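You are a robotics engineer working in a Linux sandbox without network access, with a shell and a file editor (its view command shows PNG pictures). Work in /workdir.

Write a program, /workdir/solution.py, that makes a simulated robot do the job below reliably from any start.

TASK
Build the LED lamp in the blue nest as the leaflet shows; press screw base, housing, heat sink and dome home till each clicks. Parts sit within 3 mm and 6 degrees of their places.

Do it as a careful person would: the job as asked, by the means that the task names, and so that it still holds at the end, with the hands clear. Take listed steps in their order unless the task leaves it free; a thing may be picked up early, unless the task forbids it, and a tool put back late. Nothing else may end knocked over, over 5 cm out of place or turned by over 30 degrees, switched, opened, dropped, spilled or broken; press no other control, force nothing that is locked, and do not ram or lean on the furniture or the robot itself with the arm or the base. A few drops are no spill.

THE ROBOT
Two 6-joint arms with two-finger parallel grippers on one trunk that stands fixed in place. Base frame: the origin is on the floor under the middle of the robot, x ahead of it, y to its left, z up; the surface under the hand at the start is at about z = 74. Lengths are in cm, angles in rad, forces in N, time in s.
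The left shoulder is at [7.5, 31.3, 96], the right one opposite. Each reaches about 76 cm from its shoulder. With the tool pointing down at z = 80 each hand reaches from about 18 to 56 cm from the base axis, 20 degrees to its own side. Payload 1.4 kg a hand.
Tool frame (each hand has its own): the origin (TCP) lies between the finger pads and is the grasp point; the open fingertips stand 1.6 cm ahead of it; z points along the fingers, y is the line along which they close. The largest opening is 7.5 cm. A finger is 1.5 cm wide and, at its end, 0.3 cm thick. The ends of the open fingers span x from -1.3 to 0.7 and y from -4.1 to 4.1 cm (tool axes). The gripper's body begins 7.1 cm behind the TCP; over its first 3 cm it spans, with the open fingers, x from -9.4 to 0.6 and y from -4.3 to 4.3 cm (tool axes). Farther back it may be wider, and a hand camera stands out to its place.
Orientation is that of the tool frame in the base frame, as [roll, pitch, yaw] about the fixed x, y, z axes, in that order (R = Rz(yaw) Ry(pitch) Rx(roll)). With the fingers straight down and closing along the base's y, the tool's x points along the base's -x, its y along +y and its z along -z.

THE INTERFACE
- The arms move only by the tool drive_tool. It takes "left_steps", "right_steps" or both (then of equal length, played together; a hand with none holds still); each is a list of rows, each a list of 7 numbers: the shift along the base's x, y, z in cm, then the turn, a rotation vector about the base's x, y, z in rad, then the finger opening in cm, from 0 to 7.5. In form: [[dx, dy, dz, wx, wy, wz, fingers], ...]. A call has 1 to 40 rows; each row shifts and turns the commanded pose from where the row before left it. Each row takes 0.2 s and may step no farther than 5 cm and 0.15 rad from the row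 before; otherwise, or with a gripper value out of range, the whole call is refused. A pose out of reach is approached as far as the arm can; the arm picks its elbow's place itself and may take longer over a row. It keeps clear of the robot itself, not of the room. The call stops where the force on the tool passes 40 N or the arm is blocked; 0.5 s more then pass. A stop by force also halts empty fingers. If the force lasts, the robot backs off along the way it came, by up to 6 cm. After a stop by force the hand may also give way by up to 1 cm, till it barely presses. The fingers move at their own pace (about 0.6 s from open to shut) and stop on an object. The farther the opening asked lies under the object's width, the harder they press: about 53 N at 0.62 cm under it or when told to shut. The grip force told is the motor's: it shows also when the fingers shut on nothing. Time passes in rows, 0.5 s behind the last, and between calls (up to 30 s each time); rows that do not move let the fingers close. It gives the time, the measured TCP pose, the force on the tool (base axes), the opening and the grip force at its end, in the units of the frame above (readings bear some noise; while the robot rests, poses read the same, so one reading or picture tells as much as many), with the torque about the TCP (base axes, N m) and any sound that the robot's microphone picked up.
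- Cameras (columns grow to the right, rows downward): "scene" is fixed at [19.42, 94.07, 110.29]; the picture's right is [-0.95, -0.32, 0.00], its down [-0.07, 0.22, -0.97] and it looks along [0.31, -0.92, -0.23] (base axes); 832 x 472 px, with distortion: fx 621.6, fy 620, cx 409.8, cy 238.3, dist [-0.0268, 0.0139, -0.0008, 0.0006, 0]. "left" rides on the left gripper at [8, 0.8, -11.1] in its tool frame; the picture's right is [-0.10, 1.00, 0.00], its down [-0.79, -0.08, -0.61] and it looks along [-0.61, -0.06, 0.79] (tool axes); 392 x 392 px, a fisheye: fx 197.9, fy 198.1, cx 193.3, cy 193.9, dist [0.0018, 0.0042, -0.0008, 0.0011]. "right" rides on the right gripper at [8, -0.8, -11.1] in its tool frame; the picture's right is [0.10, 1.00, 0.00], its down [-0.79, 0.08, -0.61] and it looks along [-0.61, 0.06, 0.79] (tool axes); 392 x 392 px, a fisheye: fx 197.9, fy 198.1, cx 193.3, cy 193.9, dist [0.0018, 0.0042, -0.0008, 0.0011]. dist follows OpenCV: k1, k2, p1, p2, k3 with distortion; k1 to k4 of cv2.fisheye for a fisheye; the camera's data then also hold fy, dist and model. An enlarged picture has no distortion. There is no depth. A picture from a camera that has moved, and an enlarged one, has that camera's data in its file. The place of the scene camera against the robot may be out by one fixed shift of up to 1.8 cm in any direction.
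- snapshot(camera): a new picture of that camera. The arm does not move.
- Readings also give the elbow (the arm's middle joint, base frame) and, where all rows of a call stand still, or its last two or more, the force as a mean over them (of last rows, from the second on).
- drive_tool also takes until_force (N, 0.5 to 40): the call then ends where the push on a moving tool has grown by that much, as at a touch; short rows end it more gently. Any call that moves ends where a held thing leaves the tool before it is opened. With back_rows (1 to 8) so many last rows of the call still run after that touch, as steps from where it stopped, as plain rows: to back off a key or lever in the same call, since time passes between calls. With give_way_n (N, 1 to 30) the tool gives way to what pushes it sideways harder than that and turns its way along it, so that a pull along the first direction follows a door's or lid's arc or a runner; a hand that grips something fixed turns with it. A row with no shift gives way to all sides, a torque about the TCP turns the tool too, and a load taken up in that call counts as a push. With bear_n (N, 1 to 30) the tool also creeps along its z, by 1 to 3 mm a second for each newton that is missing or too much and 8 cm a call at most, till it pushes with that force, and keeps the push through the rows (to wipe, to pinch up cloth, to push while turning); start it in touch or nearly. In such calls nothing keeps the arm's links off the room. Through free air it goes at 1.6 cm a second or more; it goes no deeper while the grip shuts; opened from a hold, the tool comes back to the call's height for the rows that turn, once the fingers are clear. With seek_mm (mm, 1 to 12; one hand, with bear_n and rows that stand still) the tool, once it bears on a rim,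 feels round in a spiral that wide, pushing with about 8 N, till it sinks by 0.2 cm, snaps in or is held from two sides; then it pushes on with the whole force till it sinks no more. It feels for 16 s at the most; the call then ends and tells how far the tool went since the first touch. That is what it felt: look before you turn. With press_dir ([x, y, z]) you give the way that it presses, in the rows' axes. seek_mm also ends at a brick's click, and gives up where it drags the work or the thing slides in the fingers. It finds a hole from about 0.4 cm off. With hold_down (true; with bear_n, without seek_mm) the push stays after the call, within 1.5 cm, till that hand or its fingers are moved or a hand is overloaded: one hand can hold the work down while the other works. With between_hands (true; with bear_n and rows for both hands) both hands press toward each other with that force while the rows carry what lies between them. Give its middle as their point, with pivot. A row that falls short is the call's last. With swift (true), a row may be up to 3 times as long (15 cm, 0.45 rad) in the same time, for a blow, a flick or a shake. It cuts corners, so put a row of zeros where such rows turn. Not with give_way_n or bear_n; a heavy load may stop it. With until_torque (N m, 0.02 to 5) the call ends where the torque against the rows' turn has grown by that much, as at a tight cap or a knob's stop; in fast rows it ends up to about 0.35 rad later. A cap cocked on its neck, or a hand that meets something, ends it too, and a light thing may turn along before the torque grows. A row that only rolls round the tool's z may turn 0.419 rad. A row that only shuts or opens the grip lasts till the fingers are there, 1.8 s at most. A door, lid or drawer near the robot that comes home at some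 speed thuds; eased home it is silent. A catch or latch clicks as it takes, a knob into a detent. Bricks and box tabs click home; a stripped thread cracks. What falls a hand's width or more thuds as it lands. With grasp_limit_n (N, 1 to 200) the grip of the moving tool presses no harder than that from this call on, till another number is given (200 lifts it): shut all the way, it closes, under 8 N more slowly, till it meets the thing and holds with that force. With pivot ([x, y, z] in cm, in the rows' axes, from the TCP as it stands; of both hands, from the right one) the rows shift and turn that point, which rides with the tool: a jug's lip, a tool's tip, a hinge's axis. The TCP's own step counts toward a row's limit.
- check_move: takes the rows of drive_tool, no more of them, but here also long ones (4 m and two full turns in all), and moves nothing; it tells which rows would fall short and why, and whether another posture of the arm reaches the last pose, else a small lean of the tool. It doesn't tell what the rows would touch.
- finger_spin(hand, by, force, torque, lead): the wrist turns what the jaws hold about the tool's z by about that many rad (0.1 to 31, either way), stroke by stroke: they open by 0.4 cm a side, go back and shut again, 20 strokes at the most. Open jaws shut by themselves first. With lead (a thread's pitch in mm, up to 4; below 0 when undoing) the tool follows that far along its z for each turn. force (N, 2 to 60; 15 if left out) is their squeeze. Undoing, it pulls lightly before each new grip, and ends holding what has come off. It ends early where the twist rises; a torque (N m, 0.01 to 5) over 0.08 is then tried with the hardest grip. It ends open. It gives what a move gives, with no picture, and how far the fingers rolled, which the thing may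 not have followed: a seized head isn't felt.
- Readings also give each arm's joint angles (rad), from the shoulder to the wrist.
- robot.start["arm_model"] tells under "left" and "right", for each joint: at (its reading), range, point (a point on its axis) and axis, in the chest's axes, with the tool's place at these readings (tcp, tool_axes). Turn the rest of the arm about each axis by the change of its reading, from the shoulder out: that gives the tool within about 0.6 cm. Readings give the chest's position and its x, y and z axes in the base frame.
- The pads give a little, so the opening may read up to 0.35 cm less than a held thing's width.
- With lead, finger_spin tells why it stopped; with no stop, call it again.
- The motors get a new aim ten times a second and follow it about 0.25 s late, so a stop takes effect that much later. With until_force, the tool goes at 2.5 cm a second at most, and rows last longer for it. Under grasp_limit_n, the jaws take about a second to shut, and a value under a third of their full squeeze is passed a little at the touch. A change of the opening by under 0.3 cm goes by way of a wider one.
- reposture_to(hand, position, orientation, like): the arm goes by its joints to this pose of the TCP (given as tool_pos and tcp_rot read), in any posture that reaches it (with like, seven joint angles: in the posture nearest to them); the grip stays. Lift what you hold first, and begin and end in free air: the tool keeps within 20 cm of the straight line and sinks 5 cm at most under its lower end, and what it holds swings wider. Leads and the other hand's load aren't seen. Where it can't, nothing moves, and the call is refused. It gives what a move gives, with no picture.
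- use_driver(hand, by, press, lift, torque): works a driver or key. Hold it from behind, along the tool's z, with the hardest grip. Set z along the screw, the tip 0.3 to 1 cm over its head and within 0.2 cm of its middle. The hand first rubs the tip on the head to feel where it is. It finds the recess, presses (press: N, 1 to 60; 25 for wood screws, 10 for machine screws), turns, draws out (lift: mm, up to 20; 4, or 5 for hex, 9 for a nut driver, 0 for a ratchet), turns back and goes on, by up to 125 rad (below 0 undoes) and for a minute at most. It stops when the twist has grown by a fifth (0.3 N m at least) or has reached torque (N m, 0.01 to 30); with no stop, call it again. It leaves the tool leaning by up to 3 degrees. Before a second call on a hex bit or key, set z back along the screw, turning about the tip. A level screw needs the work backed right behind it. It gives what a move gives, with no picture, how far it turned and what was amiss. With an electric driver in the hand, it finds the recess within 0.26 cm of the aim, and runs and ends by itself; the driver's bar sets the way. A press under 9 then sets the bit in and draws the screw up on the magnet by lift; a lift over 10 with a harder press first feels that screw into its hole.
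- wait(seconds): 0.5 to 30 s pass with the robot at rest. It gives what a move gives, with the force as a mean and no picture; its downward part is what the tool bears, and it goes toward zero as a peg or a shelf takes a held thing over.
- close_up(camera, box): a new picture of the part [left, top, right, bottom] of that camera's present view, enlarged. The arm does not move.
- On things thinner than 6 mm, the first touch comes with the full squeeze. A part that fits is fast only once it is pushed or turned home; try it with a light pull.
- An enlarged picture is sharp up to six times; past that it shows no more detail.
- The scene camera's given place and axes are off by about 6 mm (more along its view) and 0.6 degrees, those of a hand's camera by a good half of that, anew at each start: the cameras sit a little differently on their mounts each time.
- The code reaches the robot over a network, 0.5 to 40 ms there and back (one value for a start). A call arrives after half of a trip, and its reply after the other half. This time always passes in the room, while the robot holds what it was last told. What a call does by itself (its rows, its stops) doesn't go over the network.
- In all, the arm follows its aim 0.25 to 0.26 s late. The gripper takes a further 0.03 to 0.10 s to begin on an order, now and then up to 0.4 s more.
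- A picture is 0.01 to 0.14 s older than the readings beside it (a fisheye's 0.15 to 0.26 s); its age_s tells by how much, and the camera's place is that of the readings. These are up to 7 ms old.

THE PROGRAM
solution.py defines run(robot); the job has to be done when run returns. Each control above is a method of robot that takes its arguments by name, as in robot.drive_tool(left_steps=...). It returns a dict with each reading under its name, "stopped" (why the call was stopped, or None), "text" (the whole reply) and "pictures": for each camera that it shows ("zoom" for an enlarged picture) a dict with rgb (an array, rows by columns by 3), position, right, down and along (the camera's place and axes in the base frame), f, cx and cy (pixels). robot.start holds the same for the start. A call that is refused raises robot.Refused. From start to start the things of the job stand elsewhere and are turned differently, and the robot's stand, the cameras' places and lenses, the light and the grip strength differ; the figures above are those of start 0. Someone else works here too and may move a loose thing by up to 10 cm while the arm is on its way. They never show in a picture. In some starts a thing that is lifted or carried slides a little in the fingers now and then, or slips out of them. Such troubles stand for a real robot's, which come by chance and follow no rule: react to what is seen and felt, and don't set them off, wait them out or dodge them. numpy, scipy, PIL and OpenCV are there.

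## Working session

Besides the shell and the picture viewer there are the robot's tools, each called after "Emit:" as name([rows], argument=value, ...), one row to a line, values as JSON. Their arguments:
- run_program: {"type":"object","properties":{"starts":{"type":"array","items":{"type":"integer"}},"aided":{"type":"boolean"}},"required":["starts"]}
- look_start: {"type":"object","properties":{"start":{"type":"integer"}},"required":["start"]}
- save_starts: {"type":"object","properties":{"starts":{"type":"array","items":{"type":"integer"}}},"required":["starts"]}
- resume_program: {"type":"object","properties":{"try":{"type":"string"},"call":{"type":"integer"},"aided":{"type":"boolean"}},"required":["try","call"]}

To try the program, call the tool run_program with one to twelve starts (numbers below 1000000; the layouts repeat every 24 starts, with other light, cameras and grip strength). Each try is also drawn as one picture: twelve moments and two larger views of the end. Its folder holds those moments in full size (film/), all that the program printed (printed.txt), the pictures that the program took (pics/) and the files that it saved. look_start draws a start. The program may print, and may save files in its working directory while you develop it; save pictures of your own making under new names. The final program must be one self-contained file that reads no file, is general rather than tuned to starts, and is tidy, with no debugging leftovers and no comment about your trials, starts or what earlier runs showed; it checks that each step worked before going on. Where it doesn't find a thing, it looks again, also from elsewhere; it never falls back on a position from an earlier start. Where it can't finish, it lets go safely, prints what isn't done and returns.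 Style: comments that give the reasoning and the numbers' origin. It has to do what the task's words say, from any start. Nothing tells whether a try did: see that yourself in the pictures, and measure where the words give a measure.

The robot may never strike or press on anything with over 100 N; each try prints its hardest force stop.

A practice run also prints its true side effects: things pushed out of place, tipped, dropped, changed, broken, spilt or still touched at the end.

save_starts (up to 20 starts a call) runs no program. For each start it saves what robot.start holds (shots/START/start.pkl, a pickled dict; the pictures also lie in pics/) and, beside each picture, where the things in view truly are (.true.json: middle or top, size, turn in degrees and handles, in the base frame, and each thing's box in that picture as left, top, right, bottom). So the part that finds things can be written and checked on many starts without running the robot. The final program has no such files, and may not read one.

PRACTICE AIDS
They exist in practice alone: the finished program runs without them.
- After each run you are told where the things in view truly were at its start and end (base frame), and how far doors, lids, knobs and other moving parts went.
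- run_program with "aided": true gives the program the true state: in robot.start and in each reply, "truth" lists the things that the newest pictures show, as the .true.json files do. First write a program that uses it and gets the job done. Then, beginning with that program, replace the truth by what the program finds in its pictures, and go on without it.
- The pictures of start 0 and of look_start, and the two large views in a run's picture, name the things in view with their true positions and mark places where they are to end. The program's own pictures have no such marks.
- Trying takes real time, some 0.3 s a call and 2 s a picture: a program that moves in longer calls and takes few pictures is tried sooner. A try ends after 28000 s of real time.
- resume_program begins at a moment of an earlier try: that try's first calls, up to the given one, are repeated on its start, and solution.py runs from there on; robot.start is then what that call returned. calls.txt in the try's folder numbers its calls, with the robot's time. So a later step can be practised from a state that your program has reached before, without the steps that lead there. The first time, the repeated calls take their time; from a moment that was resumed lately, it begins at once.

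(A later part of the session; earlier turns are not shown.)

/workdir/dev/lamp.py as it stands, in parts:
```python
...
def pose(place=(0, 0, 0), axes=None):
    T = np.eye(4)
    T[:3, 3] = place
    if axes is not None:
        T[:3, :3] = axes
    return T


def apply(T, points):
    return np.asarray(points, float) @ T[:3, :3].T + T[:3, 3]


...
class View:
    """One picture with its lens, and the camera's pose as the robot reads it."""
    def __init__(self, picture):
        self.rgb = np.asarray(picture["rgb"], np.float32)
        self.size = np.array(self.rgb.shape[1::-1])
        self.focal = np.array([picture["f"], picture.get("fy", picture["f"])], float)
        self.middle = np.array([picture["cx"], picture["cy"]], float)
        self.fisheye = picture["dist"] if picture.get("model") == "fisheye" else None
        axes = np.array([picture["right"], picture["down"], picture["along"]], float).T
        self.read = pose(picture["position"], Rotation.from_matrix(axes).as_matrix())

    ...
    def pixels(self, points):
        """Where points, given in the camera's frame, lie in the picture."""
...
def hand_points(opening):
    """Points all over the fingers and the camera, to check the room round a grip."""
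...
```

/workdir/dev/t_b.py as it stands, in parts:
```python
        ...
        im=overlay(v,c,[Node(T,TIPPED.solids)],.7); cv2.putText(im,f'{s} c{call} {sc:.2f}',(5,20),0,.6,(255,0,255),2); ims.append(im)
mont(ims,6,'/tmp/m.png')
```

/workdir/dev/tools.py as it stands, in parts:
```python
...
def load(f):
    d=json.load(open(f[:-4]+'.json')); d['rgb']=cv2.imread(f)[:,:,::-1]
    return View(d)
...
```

Emit:
run_program(starts=[12,13,14,15,16,17,18,19,20,21,22,23])

```text
start 12: the program ran to its end; ended at 612 s after 553 calls; force stops 0; side effects: none; picture: runs/059_start12/film.png
truly, at the start (base frame, cm): driver sleeve middle [46.8, -15.2, 76.2], turned -92.0 degrees; driver board middle [56.5, 15.9, 77.7], turned -111.0 degrees; diode board middle [58.4, 20.8, 76.3], turned -111.0 degrees; screw base middle [56.3, 3.3, 75.3], turned -53.0 degrees; lamp housing middle [38.9, 13.8, 76.1], turned 41.0 degrees; heat sink middle [57.6, -11.5, 75.0], turned 94.0 degrees; diffuser dome middle [40.7, -7.0, 75.9], turned -100.0 degrees
truly, at the end (base frame, cm): driver sleeve middle [51.1, -0.1, 81.0], turned -92.0 degrees; driver board middle [56.5, 15.9, 77.7], turned -111.0 degrees; diode board middle [58.4, 20.8, 76.3], turned -111.0 degrees; screw base middle [51.1, 0.0, 77.3], turned -51.0 degrees; lamp housing middle [51.1, 0.0, 79.9], turned 34.0 degrees; heat sink middle [57.6, -11.5, 75.0], turned 94.0 degrees; diffuser dome middle [40.7, -7.0, 75.9], turned -100.0 degrees; parts holder middle [56.5, 15.9, 75.0], turned -111.0 degrees
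Trouble: the screw base is not where it was seen.
Trouble: there is no way to reach the tipped screw base.
Trouble: the tipped screw base is not where it was seen.
Trouble: the screw base is not where it was seen.
Trouble: the screw base is not where it was seen.
Trouble: there is no way to reach the driver board.
Trouble: there is no way to reach the driver board.
Trouble: there is no way to reach the driver board.
Trouble: there is no way to reach the driver board.
Trouble: there is no way to reach the driver board.
Trouble: there is no way to reach the driver board.
Trouble: there is no way to reach the driver board.
Trouble: there is no way to reach the driver board.
Trouble: there is no way to reach the driver board.
Trouble: there is no way to reach the driver board.
Trouble: the driver board could not be seated.
Not fitted, or not heard to click home: driver board, heat sink, diode board, diffuser dome.

start 13: the program ran to its end; ended at 717 s after 905 calls; force stops 0; side effects: none; picture: runs/059_start13/film.png
truly, at the start (base frame, cm): driver sleeve middle [55.9, -19.0, 76.2], turned -31.0 degrees; driver board middle [52.3, 16.9, 77.7], turned -78.0 degrees; diode board middle [51.3, 22.0, 76.3], turned -78.0 degrees; screw base middle [65.5, -6.4, 75.3], turned -95.0 degrees; lamp housing middle [53.7, -11.8, 76.1], turned 98.0 degrees; heat sink middle [53.0, -30.3, 75.0], turned -56.0 degrees; diffuser dome middle [44.3, -19.3, 75.9], turned -3.0 degrees; parts holder middle [52.3, 16.9, 75.0], turned -78.0 degrees
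truly, at the end (base frame, cm): driver sleeve middle [51.0, 0.0, 81.0], turned -83.0 degrees; driver board middle [51.1, -0.1, 81.7], turned -83.0 degrees; diode board middle [51.0, 0.0, 84.1], turned -83.0 degrees; screw base middle [51.0, 0.0, 77.3], turned -78.0 degrees; lamp housing middle [51.0, 0.0, 79.9], turned 119.0 degrees; heat sink middle [51.0, 0.0, 82.5], turned -16.0 degrees; diffuser dome middle [51.0, 0.0, 84.8], turned 21.0 degrees; parts holder middle [52.2, 16.9, 75.0], turned -78.0 degrees
Trouble: the driver board does not go in.
The lamp is built; screw base, housing, heat sink and dome are home.

start 14: the program ran to its end; ended at 561 s after 560 calls; force stops 0; side effects: none; picture: runs/059_start14/film.png
truly, at the start (base frame, cm): driver sleeve middle [50.6, -13.6, 76.2], turned -40.0 degrees; driver board middle [42.4, 29.1, 77.7], turned -110.0 degrees; diode board middle [44.1, 34.0, 76.3], turned -110.0 degrees; screw base middle [54.8, 18.9, 75.3], turned -86.0 degrees; lamp housing middle [64.5, -14.7, 76.1], turned -73.0 degrees; heat sink middle [32.5, 2.1, 75.0], turned -137.0 degrees; diffuser dome middle [53.8, 0.2, 75.9], turned 76.0 degrees; parts holder middle [42.4, 29.1, 75.0], turned -110.0 degrees
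truly, at the end (base frame, cm): driver sleeve middle [46.1, 10.0, 81.0], turned -90.0 degrees; driver board middle [46.1, 9.9, 81.7], turned 90.0 degrees; diode board middle [46.0, 9.9, 84.1], turned -90.0 degrees; screw base middle [46.0, 10.0, 77.3], turned -104.0 degrees; lamp housing middle [46.0, 10.0, 79.9], turned -39.0 degrees; heat sink middle [46.0, 10.0, 82.5], turned -117.0 degrees; diffuser dome middle [46.0, 10.0, 84.8], turned 73.0 degrees; parts holder middle [42.1, 29.1, 75.0], turned -111.0 degrees
Trouble: the screw base is not where it was seen.
The lamp is built; screw base, housing, heat sink and dome are home.

start 15: the program ran to its end; ended at 599 s after 641 calls; force stops 0; side effects: none; picture: runs/059_start15/film.png
truly, at the start (base frame, cm): driver sleeve middle [56.6, -24.8, 76.2], turned 144.0 degrees; driver board middle [48.1, 24.1, 77.7], turned -54.0 degrees; diode board middle [45.0, 28.3, 76.3], turned -54.0 degrees; screw base middle [35.9, -7.8, 75.3], turned -48.0 degrees; lamp housing middle [34.6, -17.7, 76.1], turned -89.0 degrees; heat sink middle [47.1, -12.3, 75.0], turned -167.0 degrees; diffuser dome middle [53.4, 4.0, 75.9], turned 129.0 degrees; parts holder middle [48.1, 24.1, 75.0], turned -54.0 degrees; leaflet middle [71.2, -0.7, 87.3], turned -86.0 degrees
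truly, at the end (base frame, cm): driver sleeve middle [46.0, 5.0, 81.0], turned 91.0 degrees; driver board middle [46.0, 5.0, 81.7], turned -89.0 degrees; diode board middle [46.0, 5.0, 84.1], turned -91.0 degrees; screw base middle [46.0, 5.0, 77.3], turned -41.0 degrees; lamp housing middle [46.0, 5.0, 79.9], turned -69.0 degrees; heat sink middle [46.0, 5.0, 82.5], turned -151.0 degrees; diffuser dome middle [46.0, 5.0, 84.8], turned 125.0 degrees; parts holder middle [48.0, 24.1, 75.0], turned -54.0 degrees
Trouble: the left arm fell short.
The lamp is built; screw base, housing, heat sink and dome are home.

start 16: the program ran to its end; ended at 526 s after 529 calls; force stops 0; side effects: none; picture: runs/059_start16/film.png
truly, at the start (base frame, cm): driver sleeve middle [35.4, 9.3, 76.2], turned -124.0 degrees; driver board middle [41.7, 32.0, 77.7], turned -88.0 degrees; diode board middle [41.5, 37.2, 76.3], turned -88.0 degrees; screw base middle [41.7, -10.0, 75.3], turned -167.0 degrees; lamp housing middle [31.3, 16.8, 76.1], turned -35.0 degrees; heat sink middle [32.7, -18.0, 75.0], turned -18.0 degrees; diffuser dome middle [38.0, -2.8, 75.9], turned 151.0 degrees; parts holder middle [41.7, 32.0, 75.0], turned -88.0 degrees; leaflet middle [64.9, 17.0, 87.3], turned -81.0 degrees
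truly, at the end (base frame, cm): driver sleeve middle [46.0, 9.9, 81.0], turned -86.0 degrees; driver board middle [46.1, 9.9, 81.7], turned 95.0 degrees; diode board middle [46.1, 9.9, 84.1], turned -87.0 degrees; screw base middle [46.0, 10.0, 77.3], turned -143.0 degrees; lamp housing middle [46.0, 10.0, 79.9], turned -21.0 degrees; heat sink middle [46.0, 10.0, 82.5], turned -5.0 degrees; diffuser dome middle [46.0, 10.0, 84.8], turned 173.0 degrees; parts holder middle [41.7, 31.9, 75.0], turned -88.0 degrees; leaflet middle [64.9, 17.0, 87.3], turned -81.0 degrees
The lamp is built; screw base, housing, heat sink and dome are home.

start 17: the program ran to its end; ended at 529 s after 547 calls; force stops 0; side effects: none; picture: runs/059_start17/film.png
truly, at the start (base frame, cm): driver sleeve middle [29.1, -1.5, 76.2], turned 59.0 degrees; driver board middle [57.0, 20.8, 77.7], turned -67.0 degrees; diode board middle [55.0, 25.6, 76.3], turned -67.0 degrees; screw base middle [40.1, 7.3, 75.3], turned -107.0 degrees; lamp housing middle [59.8, 3.6, 76.1], turned 151.0 degrees; heat sink middle [43.8, -23.2, 75.0], turned -69.0 degrees; diffuser dome middle [51.1, -13.4, 75.9], turned 51.0 degrees; parts holder middle [57.0, 20.8, 75.0], turned -67.0 degrees
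truly, at the end (base frame, cm): driver sleeve middle [51.1, 0.0, 81.0], turned 92.0 degrees; driver board middle [51.0, 0.0, 81.7], turned -88.0 degrees; diode board middle [51.0, 0.0, 84.1], turned -90.0 degrees; screw base middle [51.0, 0.0, 77.3], turned -111.0 degrees; lamp housing middle [51.0, 0.0, 79.9], turned 150.0 degrees; heat sink middle [51.0, 0.0, 82.5], turned -46.0 degrees; diffuser dome middle [51.0, 0.0, 84.8], turned 64.0 degrees; parts holder middle [57.0, 20.8, 75.0], turned -67.0 degrees
Trouble: the lamp housing is not where it was seen.
The lamp is built; screw base, housing, heat sink and dome are home.

start 18: the program ran to its end; ended at 532 s after 650 calls; force stops 0; side effects: none; picture: runs/059_start18/film.png
truly, at the start (base frame, cm): driver sleeve middle [42.0, -18.5, 76.2], turned -98.0 degrees; driver board middle [52.9, 17.7, 77.7], turned -106.0 degrees; diode board middle [54.3, 22.7, 76.3], turned -106.0 degrees; screw base middle [45.1, -11.0, 75.3], turned 104.0 degrees; lamp housing middle [38.4, 6.1, 76.1], turned -135.0 degrees; heat sink middle [54.2, -14.0, 75.0], turned -3.0 degrees; diffuser dome middle [59.3, 2.8, 75.9], turned 154.0 degrees
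truly, at the end (base frame, cm): driver sleeve middle [44.3, -1.1, 76.7], turned -63.0 degrees; driver board middle [43.4, -1.4, 76.2], turned 116.0 degrees; diode board middle [41.1, -2.3, 74.6], turned -61.0 degrees; screw base middle [48.3, 0.6, 78.6], turned 104.0 degrees; lamp housing middle [46.1, -0.3, 77.6], turned -49.0 degrees; heat sink middle [43.9, -1.3, 76.6], turned 169.0 degrees; diffuser dome middle [59.3, 2.3, 75.9], turned 153.0 degrees; parts holder middle [52.8, 17.7, 75.0], turned -107.0 degrees
Trouble: there is no way to reach the driver board.
Trouble: there is no way to reach the driver board.
Trouble: the diffuser dome is not to be made out at the lamp.
Trouble: the diffuser dome is not to be made out at the lamp.
Trouble: the diffuser dome is not to be made out at the lamp.
Trouble: the diffuser dome is not to be made out at the lamp.
Trouble: the diffuser dome is not to be made out at the lamp.
Trouble: the diffuser dome is not to be made out at the lamp.
Trouble: the diffuser dome is not to be made out at the lamp.
Trouble: the diffuser dome is not to be made out at the lamp.
Trouble: the diffuser dome is not to be made out at the lamp.
Trouble: the diffuser dome is not to be made out at the lamp.
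Trouble: the diffuser dome could not be seated.
Not fitted, or not heard to click home: screw base, diffuser dome.

start 19: the program ran to its end; ended at 525 s after 551 calls; force stops 0; side effects: none; picture: runs/059_start19/film.png
truly, at the start (base frame, cm): driver sleeve middle [50.6, 0.0, 76.2], turned -94.0 degrees; driver board middle [46.4, 28.7, 77.7], turned -91.0 degrees; diode board middle [46.5, 33.9, 76.3], turned -91.0 degrees; screw base middle [37.7, 34.7, 75.3], turned 25.0 degrees; lamp housing middle [43.5, -2.0, 76.1], turned 37.0 degrees; heat sink middle [41.7, -20.4, 75.0], turned 38.0 degrees; diffuser dome middle [29.9, 16.1, 75.9], turned 124.0 degrees; parts holder middle [46.4, 28.7, 75.0], turned -91.0 degrees
truly, at the end (base frame, cm): driver sleeve middle [46.0, 10.0, 81.0], turned -89.0 degrees; driver board middle [45.9, 10.0, 81.7], turned -89.0 degrees; diode board middle [45.9, 10.0, 84.1], turned -90.0 degrees; screw base middle [46.0, 10.0, 77.3], turned -6.0 degrees; lamp housing middle [46.0, 10.0, 79.9], turned 56.0 degrees; heat sink middle [46.0, 10.0, 82.5], turned 68.0 degrees; diffuser dome middle [46.0, 10.0, 84.8], turned 147.0 degrees; parts holder middle [46.4, 28.7, 75.0], turned -91.0 degrees
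The lamp is built; screw base, housing, heat sink and dome are home.

start 20: the program ran to its end; ended at 609 s after 646 calls; force stops 0; side effects: none; picture: runs/059_start20/film.png
truly, at the start (base frame, cm): driver sleeve middle [42.0, -14.3, 76.2], turned -148.0 degrees; driver board middle [50.3, 21.0, 77.7], turned -100.0 degrees; diode board middle [51.2, 26.1, 76.3], turned -100.0 degrees; screw base middle [35.9, 21.6, 75.3], turned 23.0 degrees; lamp housing middle [33.8, -2.0, 76.1], turned -175.0 degrees; heat sink middle [58.9, -5.8, 75.0], turned -66.0 degrees; diffuser dome middle [51.0, -14.9, 75.9], turned 37.0 degrees; parts holder middle [50.3, 21.0, 75.0], turned -100.0 degrees
truly, at the end (base frame, cm): driver sleeve middle [46.1, -0.1, 81.0], turned -102.0 degrees; driver board middle [46.0, -0.1, 81.7], turned -101.0 degrees; diode board middle [46.0, 0.0, 84.1], turned -95.0 degrees; screw base middle [46.0, 0.0, 77.3], turned -6.0 degrees; lamp housing middle [46.0, 0.0, 79.9], turned 168.0 degrees; heat sink middle [46.0, 0.0, 82.5], turned -56.0 degrees; diffuser dome middle [46.0, 0.0, 84.8], turned 52.0 degrees; parts holder middle [50.3, 21.0, 75.0], turned -100.0 degrees
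The lamp is built; screw base, housing, heat sink and dome are home.

start 21: the program ran to its end; ended at 492 s after 576 calls; force stops 0; side effects: none; picture: runs/059_start21/film.png
truly, at the start (base frame, cm): driver sleeve middle [41.2, 0.1, 76.2], turned 124.0 degrees; driver board middle [53.7, 24.7, 77.7], turned -103.0 degrees; diode board middle [54.8, 29.7, 76.3], turned -103.0 degrees; screw base middle [35.8, 34.7, 75.3], turned 54.0 degrees; lamp housing middle [43.0, 11.8, 76.1], turned 83.0 degrees; heat sink middle [59.3, -13.1, 75.0], turned -160.0 degrees; diffuser dome middle [61.0, 6.6, 75.9], turned 177.0 degrees; parts holder middle [53.7, 24.7, 75.0], turned -103.0 degrees
truly, at the end (base frame, cm): driver sleeve middle [44.8, 1.6, 76.7], turned 108.0 degrees; driver board middle [44.0, 1.6, 76.2], turned 108.0 degrees; diode board middle [42.2, 1.6, 75.4], turned -65.0 degrees; screw base middle [49.2, 1.9, 78.7], turned -115.0 degrees; lamp housing middle [46.8, 1.8, 77.6], turned 134.0 degrees; heat sink middle [44.5, 1.7, 76.6], turned 36.0 degrees; diffuser dome middle [61.1, 6.2, 75.9], turned 177.0 degrees; leaflet middle [81.5, -1.7, 87.3], turned -108.0 degrees; parts holder middle [53.7, 24.7, 75.0], turned -103.0 degrees
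Trouble: the diffuser dome is not to be made out at the lamp.
Trouble: the diffuser dome is not to be made out at the lamp.
Trouble: the diffuser dome is not to be made out at the lamp.
Trouble: the diffuser dome is not to be made out at the lamp.
Trouble: the diffuser dome is not to be made out at the lamp.
Trouble: the diffuser dome is not to be made out at the lamp.
Trouble: the diffuser dome is not to be made out at the lamp.
Trouble: the diffuser dome is not to be made out at the lamp.
Trouble: the diffuser dome is not to be made out at the lamp.
Trouble: the diffuser dome is not to be made out at the lamp.
Trouble: the diffuser dome could not be seated.
Trouble: the left arm fell short.
Not fitted, or not heard to click home: screw base, diffuser dome.

start 22: the program ran to its end; ended at 512 s after 514 calls; force stops 0; side effects: none; picture: runs/059_start22/film.png
truly, at the start (base frame, cm): driver sleeve middle [41.0, -22.7, 76.2], turned -72.0 degrees; driver board middle [46.1, 15.9, 77.7], turned -53.0 degrees; diode board middle [43.0, 20.1, 76.3], turned -53.0 degrees; screw base middle [53.0, -20.3, 75.3], turned -148.0 degrees; lamp housing middle [30.2, 1.6, 76.1], turned -60.0 degrees; heat sink middle [58.4, -8.4, 75.0], turned 128.0 degrees; diffuser dome middle [40.0, -39.0, 75.9], turned -156.0 degrees; parts holder middle [46.1, 15.9, 75.0], turned -53.0 degrees
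truly, at the end (base frame, cm): driver sleeve middle [46.0, -5.0, 81.0], turned -94.0 degrees; driver board middle [46.0, -5.0, 81.7], turned -94.0 degrees; diode board middle [45.9, -5.0, 84.1], turned -94.0 degrees; screw base middle [46.0, -5.0, 77.3], turned -134.0 degrees; lamp housing middle [46.0, -5.0, 79.9], turned -84.0 degrees; heat sink middle [46.0, -5.0, 82.5], turned 134.0 degrees; diffuser dome middle [46.0, -5.0, 84.8], turned -113.0 degrees; parts holder middle [46.1, 16.0, 75.0], turned -55.0 degrees
The lamp is built; screw base, housing, heat sink and dome are home.

start 23: the program ran to its end; ended at 505 s after 513 calls; force stops 0; side effects: none; picture: runs/059_start23/film.png
truly, at the start (base frame, cm): driver sleeve middle [40.9, -0.5, 76.2], turned -63.0 degrees; driver board middle [52.9, 22.4, 77.7], turned -79.0 degrees; diode board middle [51.8, 27.5, 76.3], turned -79.0 degrees; screw base middle [43.6, 14.4, 75.3], turned 0.0 degrees; lamp housing middle [53.8, 0.3, 76.1], turned -165.0 degrees; heat sink middle [35.0, -14.2, 75.0], turned -166.0 degrees; diffuser dome middle [61.2, -17.6, 75.9], turned 128.0 degrees; parts holder middle [52.9, 22.4, 75.0], turned -79.0 degrees
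truly, at the end (base frame, cm): driver sleeve middle [46.0, 5.0, 81.0], turned -101.0 degrees; driver board middle [46.0, 5.0, 81.7], turned -100.0 degrees; diode board middle [46.0, 5.0, 84.1], turned -95.0 degrees; screw base middle [46.0, 5.0, 77.3], turned -10.0 degrees; lamp housing middle [46.0, 5.0, 79.9], turned -167.0 degrees; heat sink middle [46.0, 5.0, 82.5], turned -155.0 degrees; diffuser dome middle [46.0, 5.0, 84.8], turned 155.0 degrees; parts holder middle [52.7, 22.4, 75.0], turned -80.0 degrees
The lamp is built; screw base, housing, heat sink and dome are home.
```

View /workdir/runs/059_start18/film.png

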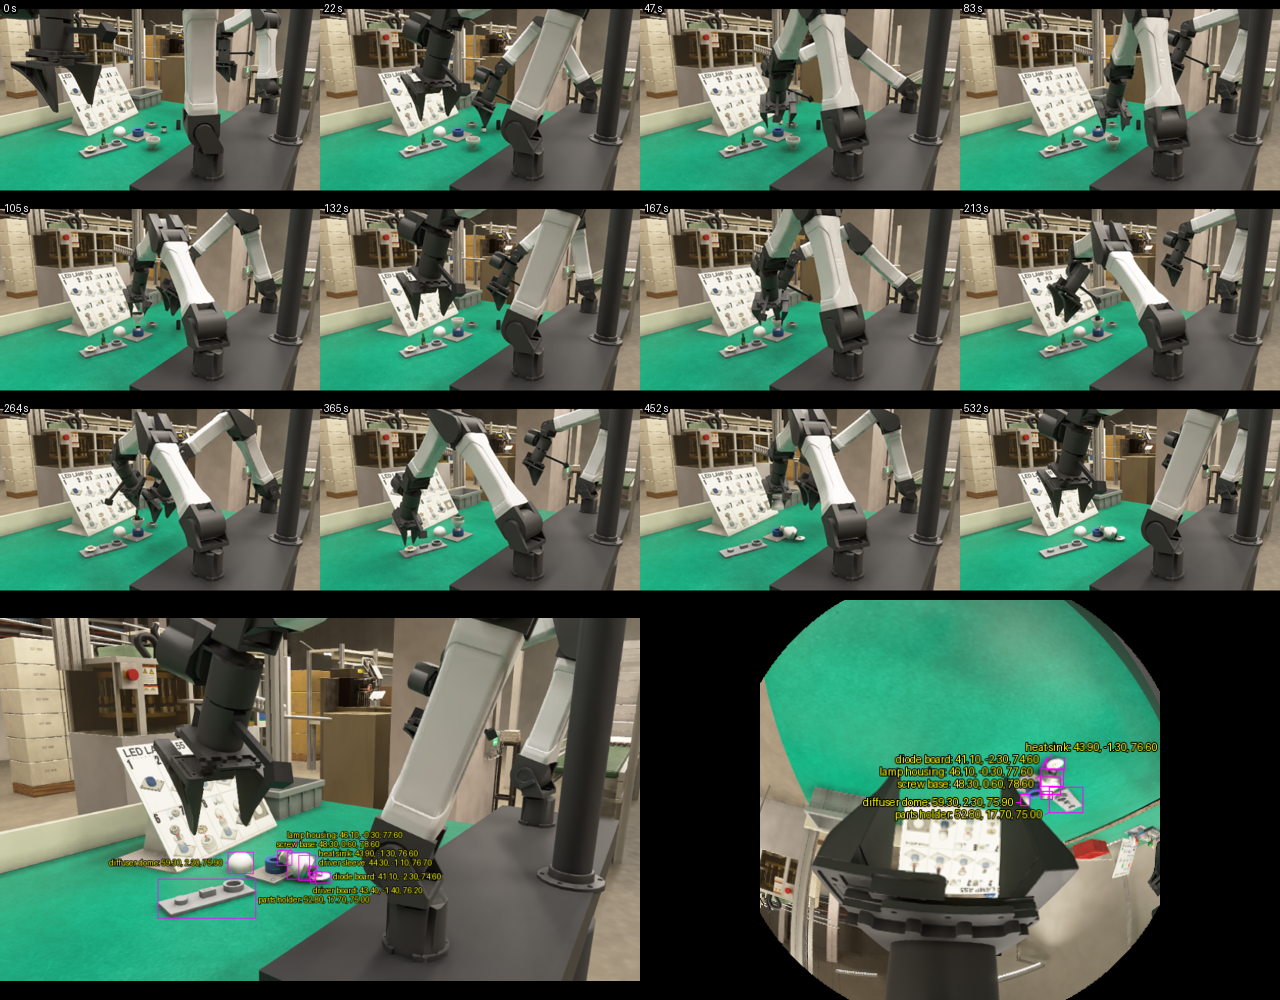

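```bash
cd /workdir/runs; ls 059_start18 059_start18/pics | head -20; ls 059_start18/pics | wc -l; tail -n 230 059_start18/calls.txt | grep -v close_up | head -50 | cut -c1-250; df -h /workdir | tail -1
```

```text
059_start18:
calls.txt
film
film.png
pics
printed.txt
solution.py

059_start18/pics:
000_left.json
000_left.png
000_right.json
000_right.png
000_scene.json
000_scene.png
002_zoom.json
002_zoom.png
004_zoom.json
004_zoom.png
007_left.json
764
423 390.8 s drive_tool
426 393.2 s drive_tool
429 395.0 s drive_tool
432 396.6 s drive_tool
435 398.5 s drive_tool
438 399.9 s drive_tool
441 401.6 s drive_tool
444 403.4 s drive_tool
447 404.9 s drive_tool
450 406.1 s drive_tool
453 407.4 s drive_tool
454 408.9 s drive_tool
455 410.5 s drive_tool
456 412.3 s drive_tool
460 416.5 s drive_tool
461 418.7 s drive_tool
462 420.5 s drive_tool
465 422.7 s drive_tool
466 424.1 s drive_tool
468 425.5 s drive_tool
470 427.7 s drive_tool
472 428.8 s drive_tool
474 429.8 s drive_tool
476 430.8 s drive_tool
478 431.8 s drive_tool
480 432.8 s drive_tool
482 434.8 s drive_tool
483 435.8 s drive_tool
485 437.4 s drive_tool
486 440.4 s drive_tool
487 442.6 s drive_tool
488 446.2 s drive_tool
489 447.1 s drive_tool
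502 451.6 s drive_tool
503 452.6 s drive_tool
516 456.7 s drive_tool
517 457.6 s drive_tool
530 461.4 s drive_tool
531 462.4 s drive_tool
544 466.4 s drive_tool
545 467.3 s drive_tool
558 471.4 s drive_tool
559 472.3 s drive_tool
560 473.3 s drive_tool
561 474.2 s drive_tool
574 478.9 s drive_tool
575 479.9 s drive_tool
588 484.4 s drive_tool
589 485.4 s drive_tool
602 489.8 s drive_tool
/dev/vda        252G   15G   67G  18% /
```

```bash
cd /workdir/dev; cat > picsheet.py <<'E'
"""picsheet.py RUNDIR from to : the program's pictures of a try, with the tool's place"""
import sys,glob,json,cv2,numpy as np
d=f'/workdir/runs/{sys.argv[1]}/pics'; a,b=int(sys.argv[2]),int(sys.argv[3]); st=int(sys.argv[4]) if len(sys.argv)>4 else 1; ims=[]
fs=[f for f in sorted(glob.glob(d+'/*.png')) if a<=int(f.split('/')[-1].split('_')[0])<=b][::st]
for f in fs:
    j=json.load(open(f[:-4]+'.json')); im=cv2.imread(f); s=300/max(im.shape[:2]); im=cv2.resize(im,None,fx=s,fy=s,interpolation=cv2.INTER_AREA)
    t=np.zeros((300,300,3),np.uint8); t[:im.shape[0],:im.shape[1]]=im[:300,:300]
    cv2.putText(t,f.split('/')[-1][:4]+str(np.round(j['position'],1).tolist()),(3,14),0,.45,(255,255,255),1); ims.append(t)
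while len(ims)%5: ims.append(np.zeros_like(ims[0]))
cv2.imwrite('/tmp/m.png',np.vstack([np.hstack(ims[i:i+5]) for i in range(0,len(ims),5)]))
E
python3 picsheet.py 059_start18 457 492; cat ../runs/059_start18/pics/481_zoom.json | tr -d ' \n' | cut -c1-700; echo; sed -n '/^def hand_solids/,$p' src/2_shapes.py; grep -n -B2 -A8 "^FINGER_OUTLINE\|^PAD\|^TIP " src/*.py | head -50
```

```text
{"position":[48.27,-26.45,93.47],"right":[-0.9958,0.0087,-0.0916],"down":[-0.0831,0.343,0.9356],"along":[0.0395,0.9393,-0.3408],"f":1155.2,"cx":274.0,"cy":283.8,"age_s":0.197}

def hand_solids(opening):
    """What the gripper hides, with a margin that keeps its own edges out of a fit."""
    return [Hull(finger_corners(opening, side, FINGER[i:i + 2], 0.07))
            for side in (-1, 1) for i in (0, 1)] + [Block((-9.4, -5, -20), (1, 5, -5.1), show=False)]


def hand_points(opening):
    """Points all over the fingers and the camera, to check the room round a grip."""
    fingers = np.array([finger_corners(opening, side).reshape(3, 4, 3) for side in (-1, 1)])
    share = np.linspace(0, 1, 5)[:, None, None, None, None]
    rails = fingers[:, :-1] + share * np.diff(fingers, axis=1)
    between = (rails[..., :2, :] + rails[..., 2:, :]) / 2
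    camera = [(8.5 + x, y, -11.6 + z) for x, z in ((2.3, 0), (-2.3, 0), (0, 2.3), (0, -2.3))
              for y in (-2.4, 0, 2.4)]
    return np.vstack([rails.reshape(-1, 3), between.reshape(-1, 3), camera])
src/2_shapes.py-167-# (z, least x, greatest x, thickness), and its outline as the hand's camera sees it.
src/2_shapes.py-168-FINGER = ((1.6, -0.6, 0.7, 0.3), (-1.35, -3.4, 0.7, 0.8), (-5.2, -9.4, 0.7, 3.0))
src/2_shapes.py:169:FINGER_OUTLINE = ((0.7, 1.55, -3.3), (0.7, 0.77, -1.25), (0.7, 0.29, 1.5), (0.62, 0.0, 1.55),
src/2_shapes.py-170-                  (-0.42, 0.0, 1.55), (-1.55, 0.0, 0.42))
src/2_shapes.py:171:TIP = np.array([0.05, 0.0, 1.55])  # the middle of the fingers' ends
src/2_shapes.py:172:PAD = np.array([-0.05, 0.0, 0.9])  # the middle of the pads' last 1.4 cm
src/2_shapes.py-173-
src/2_shapes.py-174-
src/2_shapes.py-175-def finger_corners(opening, side, sections=FINGER, margin=0.0):
src/2_shapes.py-176-    return np.array([(x, side * (opening / 2 + y), z + margin) for z, least, most, thick in sections
src/2_shapes.py-177-                     for x in (least - margin, most + margin) for y in (-margin, thick + margin)])
src/2_shapes.py-178-
src/2_shapes.py-179-
src/2_shapes.py-180-def hand_solids(opening):
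```

View /tmp/m.png

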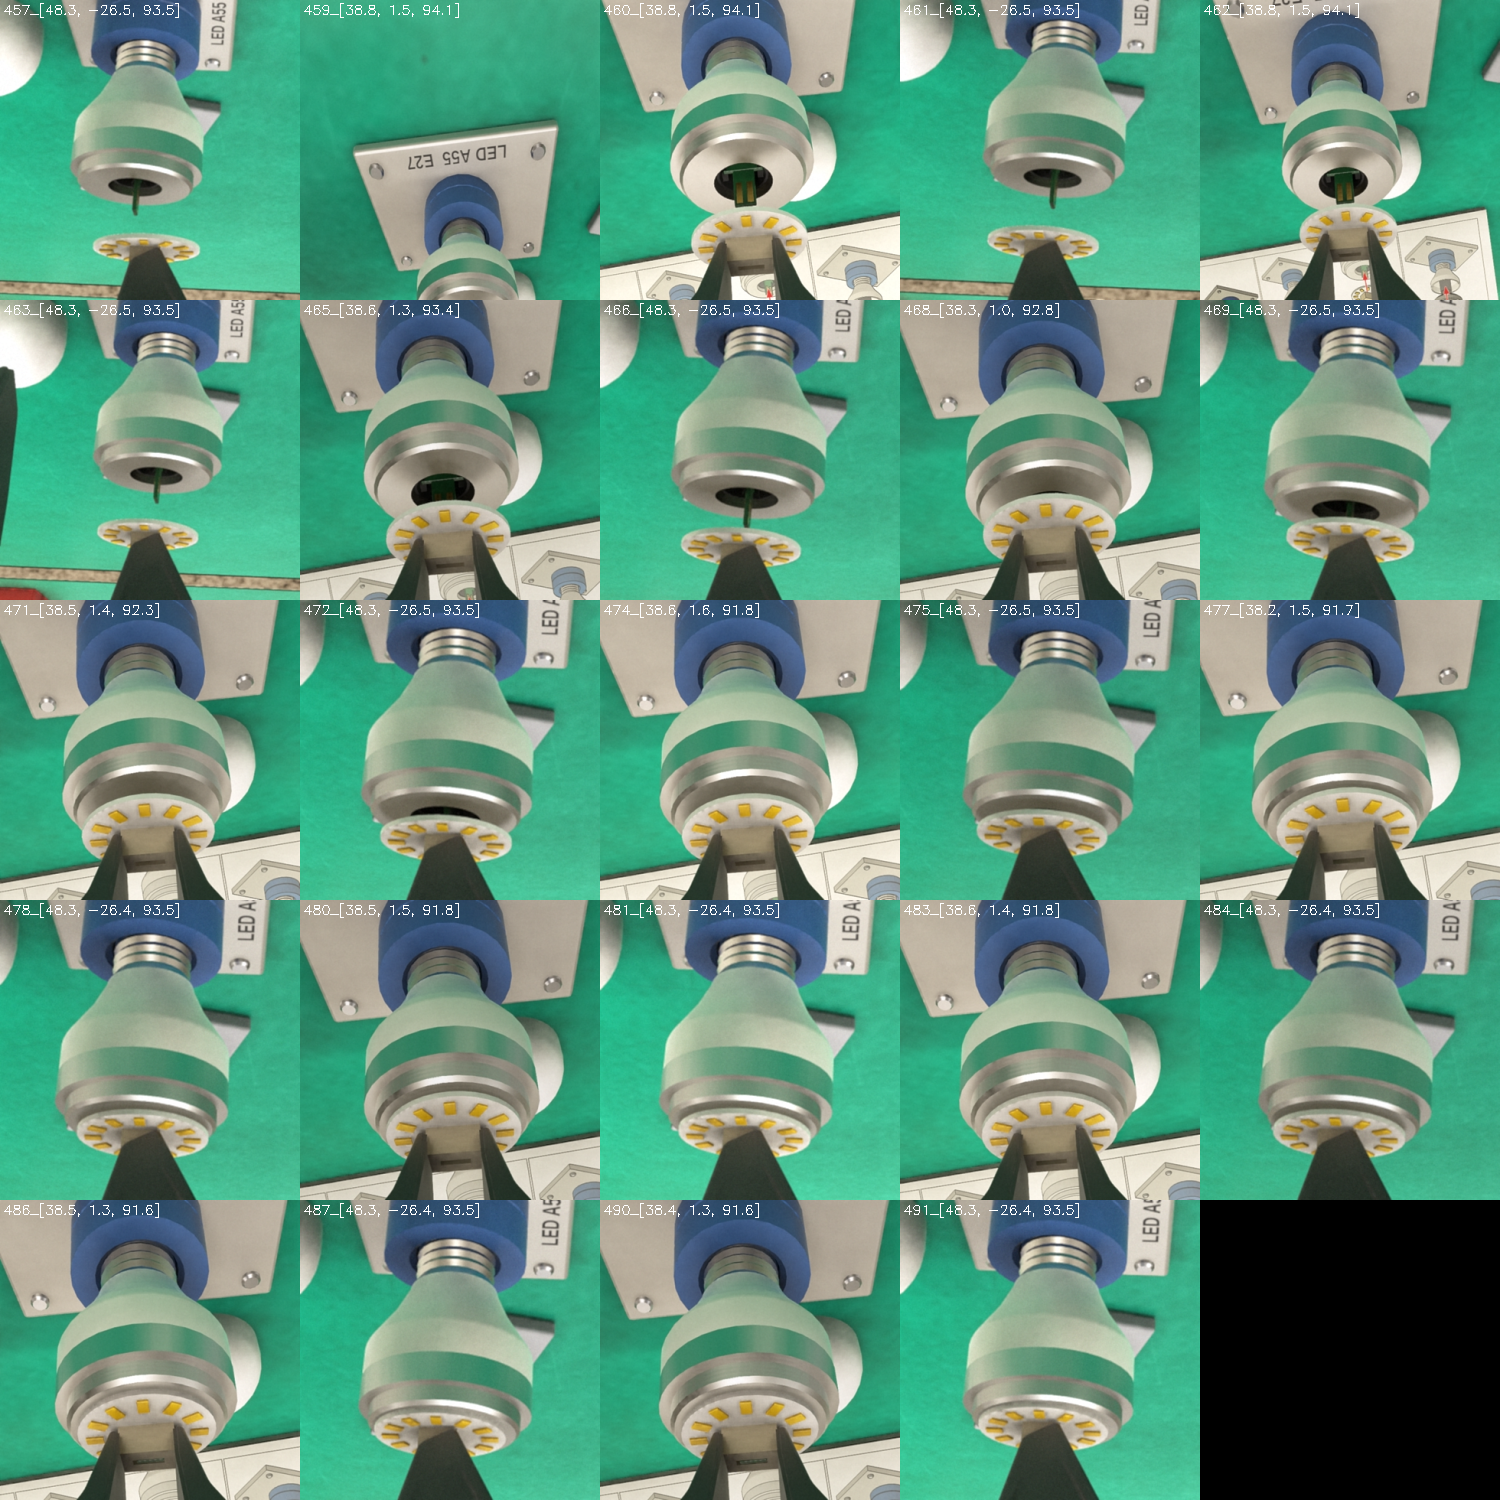

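```bash
cd /workdir/dev; python3 picsheet.py 059_start18 500 538; ls ../runs/059_start18/pics/5[0-3]*png | xargs -n1 basename | tr '\n' ' '
```

```text
500_zoom.png 501_zoom.png 505_zoom.png 506_zoom.png 509_zoom.png 511_zoom.png 514_zoom.png 516_zoom.png 518_zoom.png 520_zoom.png 522_zoom.png 524_zoom.png 527_zoom.png 533_zoom.png 534_zoom.png 535_zoom.png 536_zoom.png 537_zoom.png 538_zoom.png 539_zoom.png 
```

View /tmp/m.png

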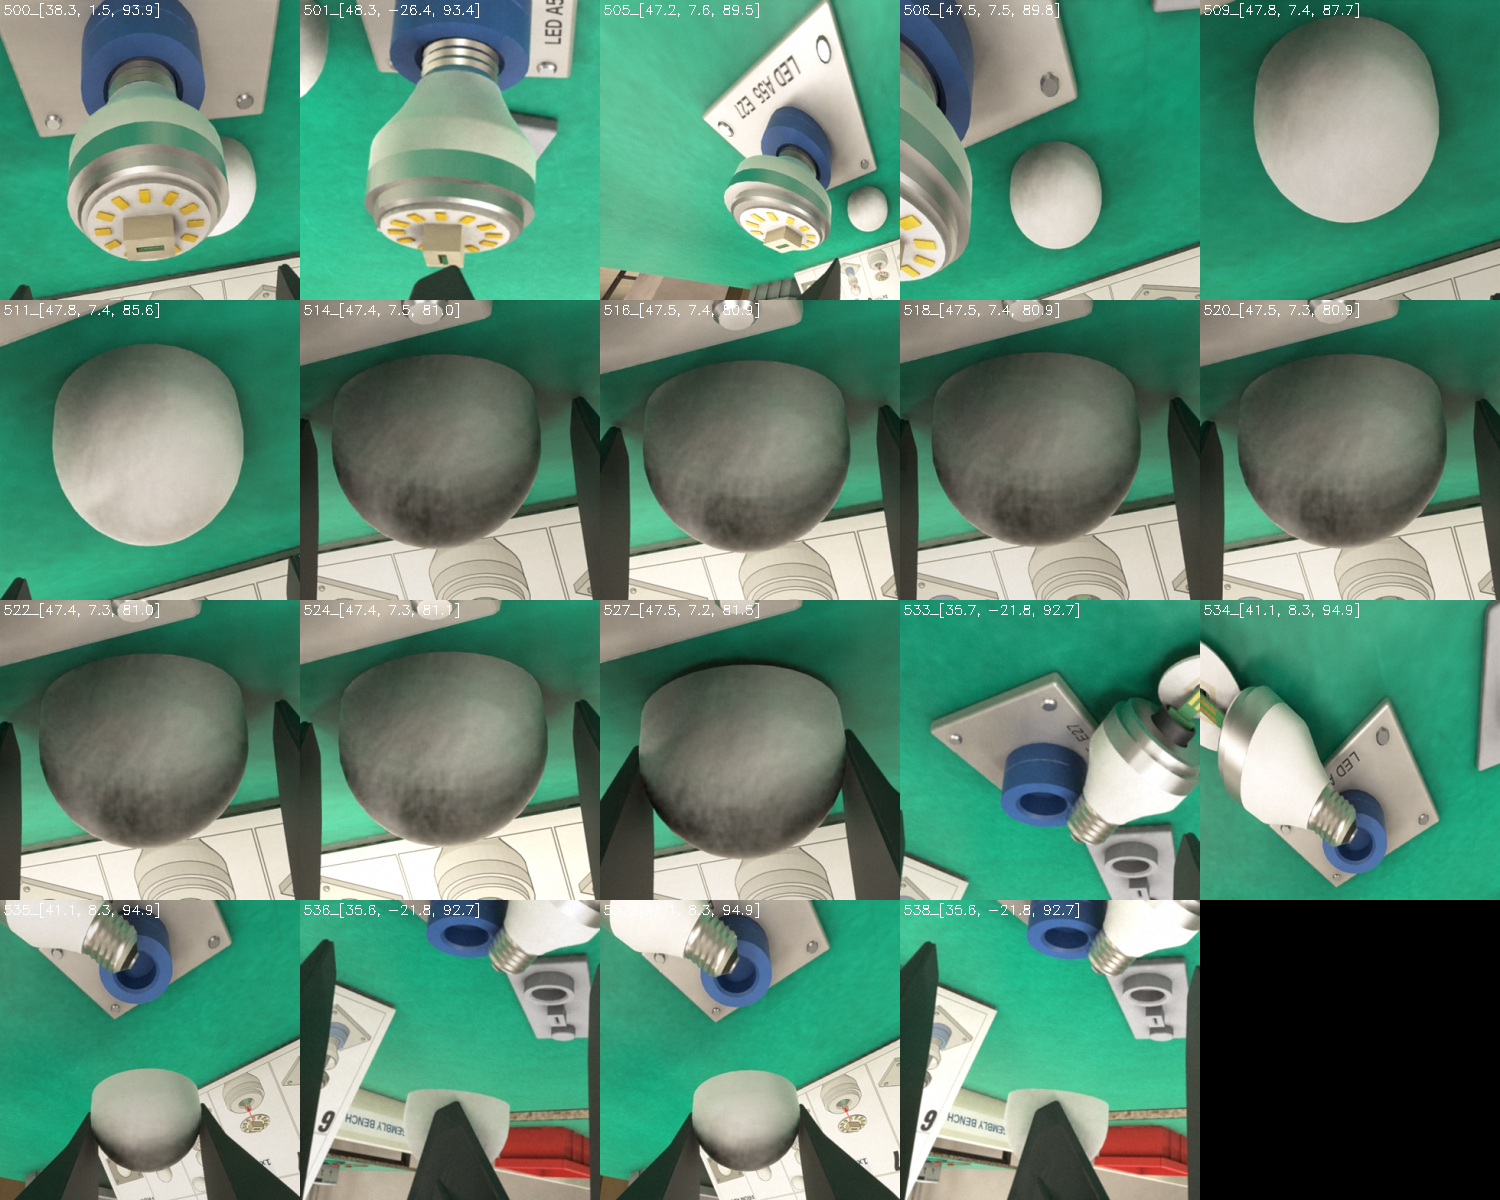

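```bash
cd /workdir/dev; ls ../shots | tr '\n' ' '; ls ../runs/059_start18/film; cat > handview.py <<'E'
import pickle,cv2,numpy as np,sys
from lamp import *
ims=[]
for n in sys.argv[1:]:
    s=pickle.load(open(f'/workdir/shots/{n}/start.pkl','rb')); v=View(s['pictures']['scene'])
    T=pose(s['left_tool_pos'],Rotation.from_euler('xyz',s['left_tcp_rot']).as_matrix())
    k=3; im=cv2.resize(v.rgb.astype(np.uint8)[:,:,::-1],None,fx=k,fy=k,interpolation=cv2.INTER_CUBIC)
    im=(255*(im/255.)**.55).astype(np.uint8)
    px=v.pixels(apply(inverse(v.read)@T,hand_points(7.5)))*k
    for p in px: cv2.circle(im,tuple(int(x) for x in p),2,(0,0,255),-1)
    c=px.mean(0).astype(int); print(T[:3,3],c)
    ims.append(im[0:1000,max(c[0]-500,0):max(c[0]-500,0)+1100])
cv2.imwrite('/tmp/m.png',np.hstack(ims))
E
python3 handview.py 0
```

```text
0 1 10 11 2 3 4 5 6 7 8 9 00_0s.png
01_22s.png
02_47s.png
03_83s.png
04_105s.png
05_132s.png
06_167s.png
07_213s.png
08_264s.png
09_365s.png
10_452s.png
11_532s.png
[ 23.35  49.36 100.48] [1638  591]
```

View /tmp/m.png

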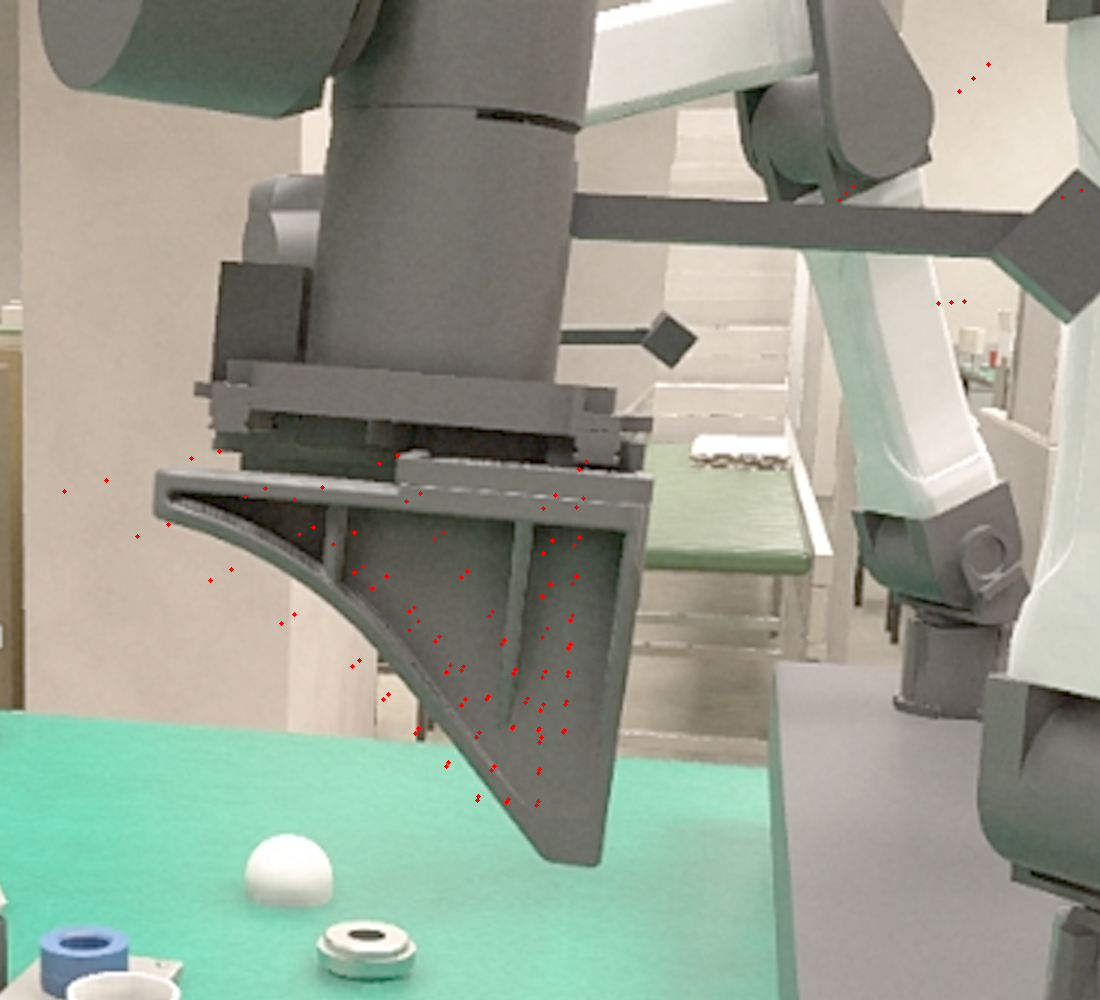

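Emit:
save_starts(starts=[12,13,14,15,16,17,18,19,20,21,22,23])

```text
shots/12: start.pkl, pics/000_scene.true.json, pics/000_right.true.json, pics/000_left.true.json
shots/13: start.pkl, pics/000_scene.true.json, pics/000_right.true.json, pics/000_left.true.json
shots/14: start.pkl, pics/000_scene.true.json, pics/000_right.true.json, pics/000_left.true.json
shots/15: start.pkl, pics/000_scene.true.json, pics/000_right.true.json, pics/000_left.true.json
shots/16: start.pkl, pics/000_scene.true.json, pics/000_right.true.json, pics/000_left.true.json
shots/17: start.pkl, pics/000_scene.true.json, pics/000_right.true.json, pics/000_left.true.json
shots/18: start.pkl, pics/000_scene.true.json, pics/000_right.true.json, pics/000_left.true.json
shots/19: start.pkl, pics/000_scene.true.json, pics/000_right.true.json, pics/000_left.true.json
shots/20: start.pkl, pics/000_scene.true.json, pics/000_right.true.json, pics/000_left.true.json
shots/21: start.pkl, pics/000_scene.true.json, pics/000_right.true.json, pics/000_left.true.json
shots/22: start.pkl, pics/000_scene.true.json, pics/000_right.true.json, pics/000_left.true.json
shots/23: start.pkl, pics/000_scene.true.json, pics/000_right.true.json, pics/000_left.true.json
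```

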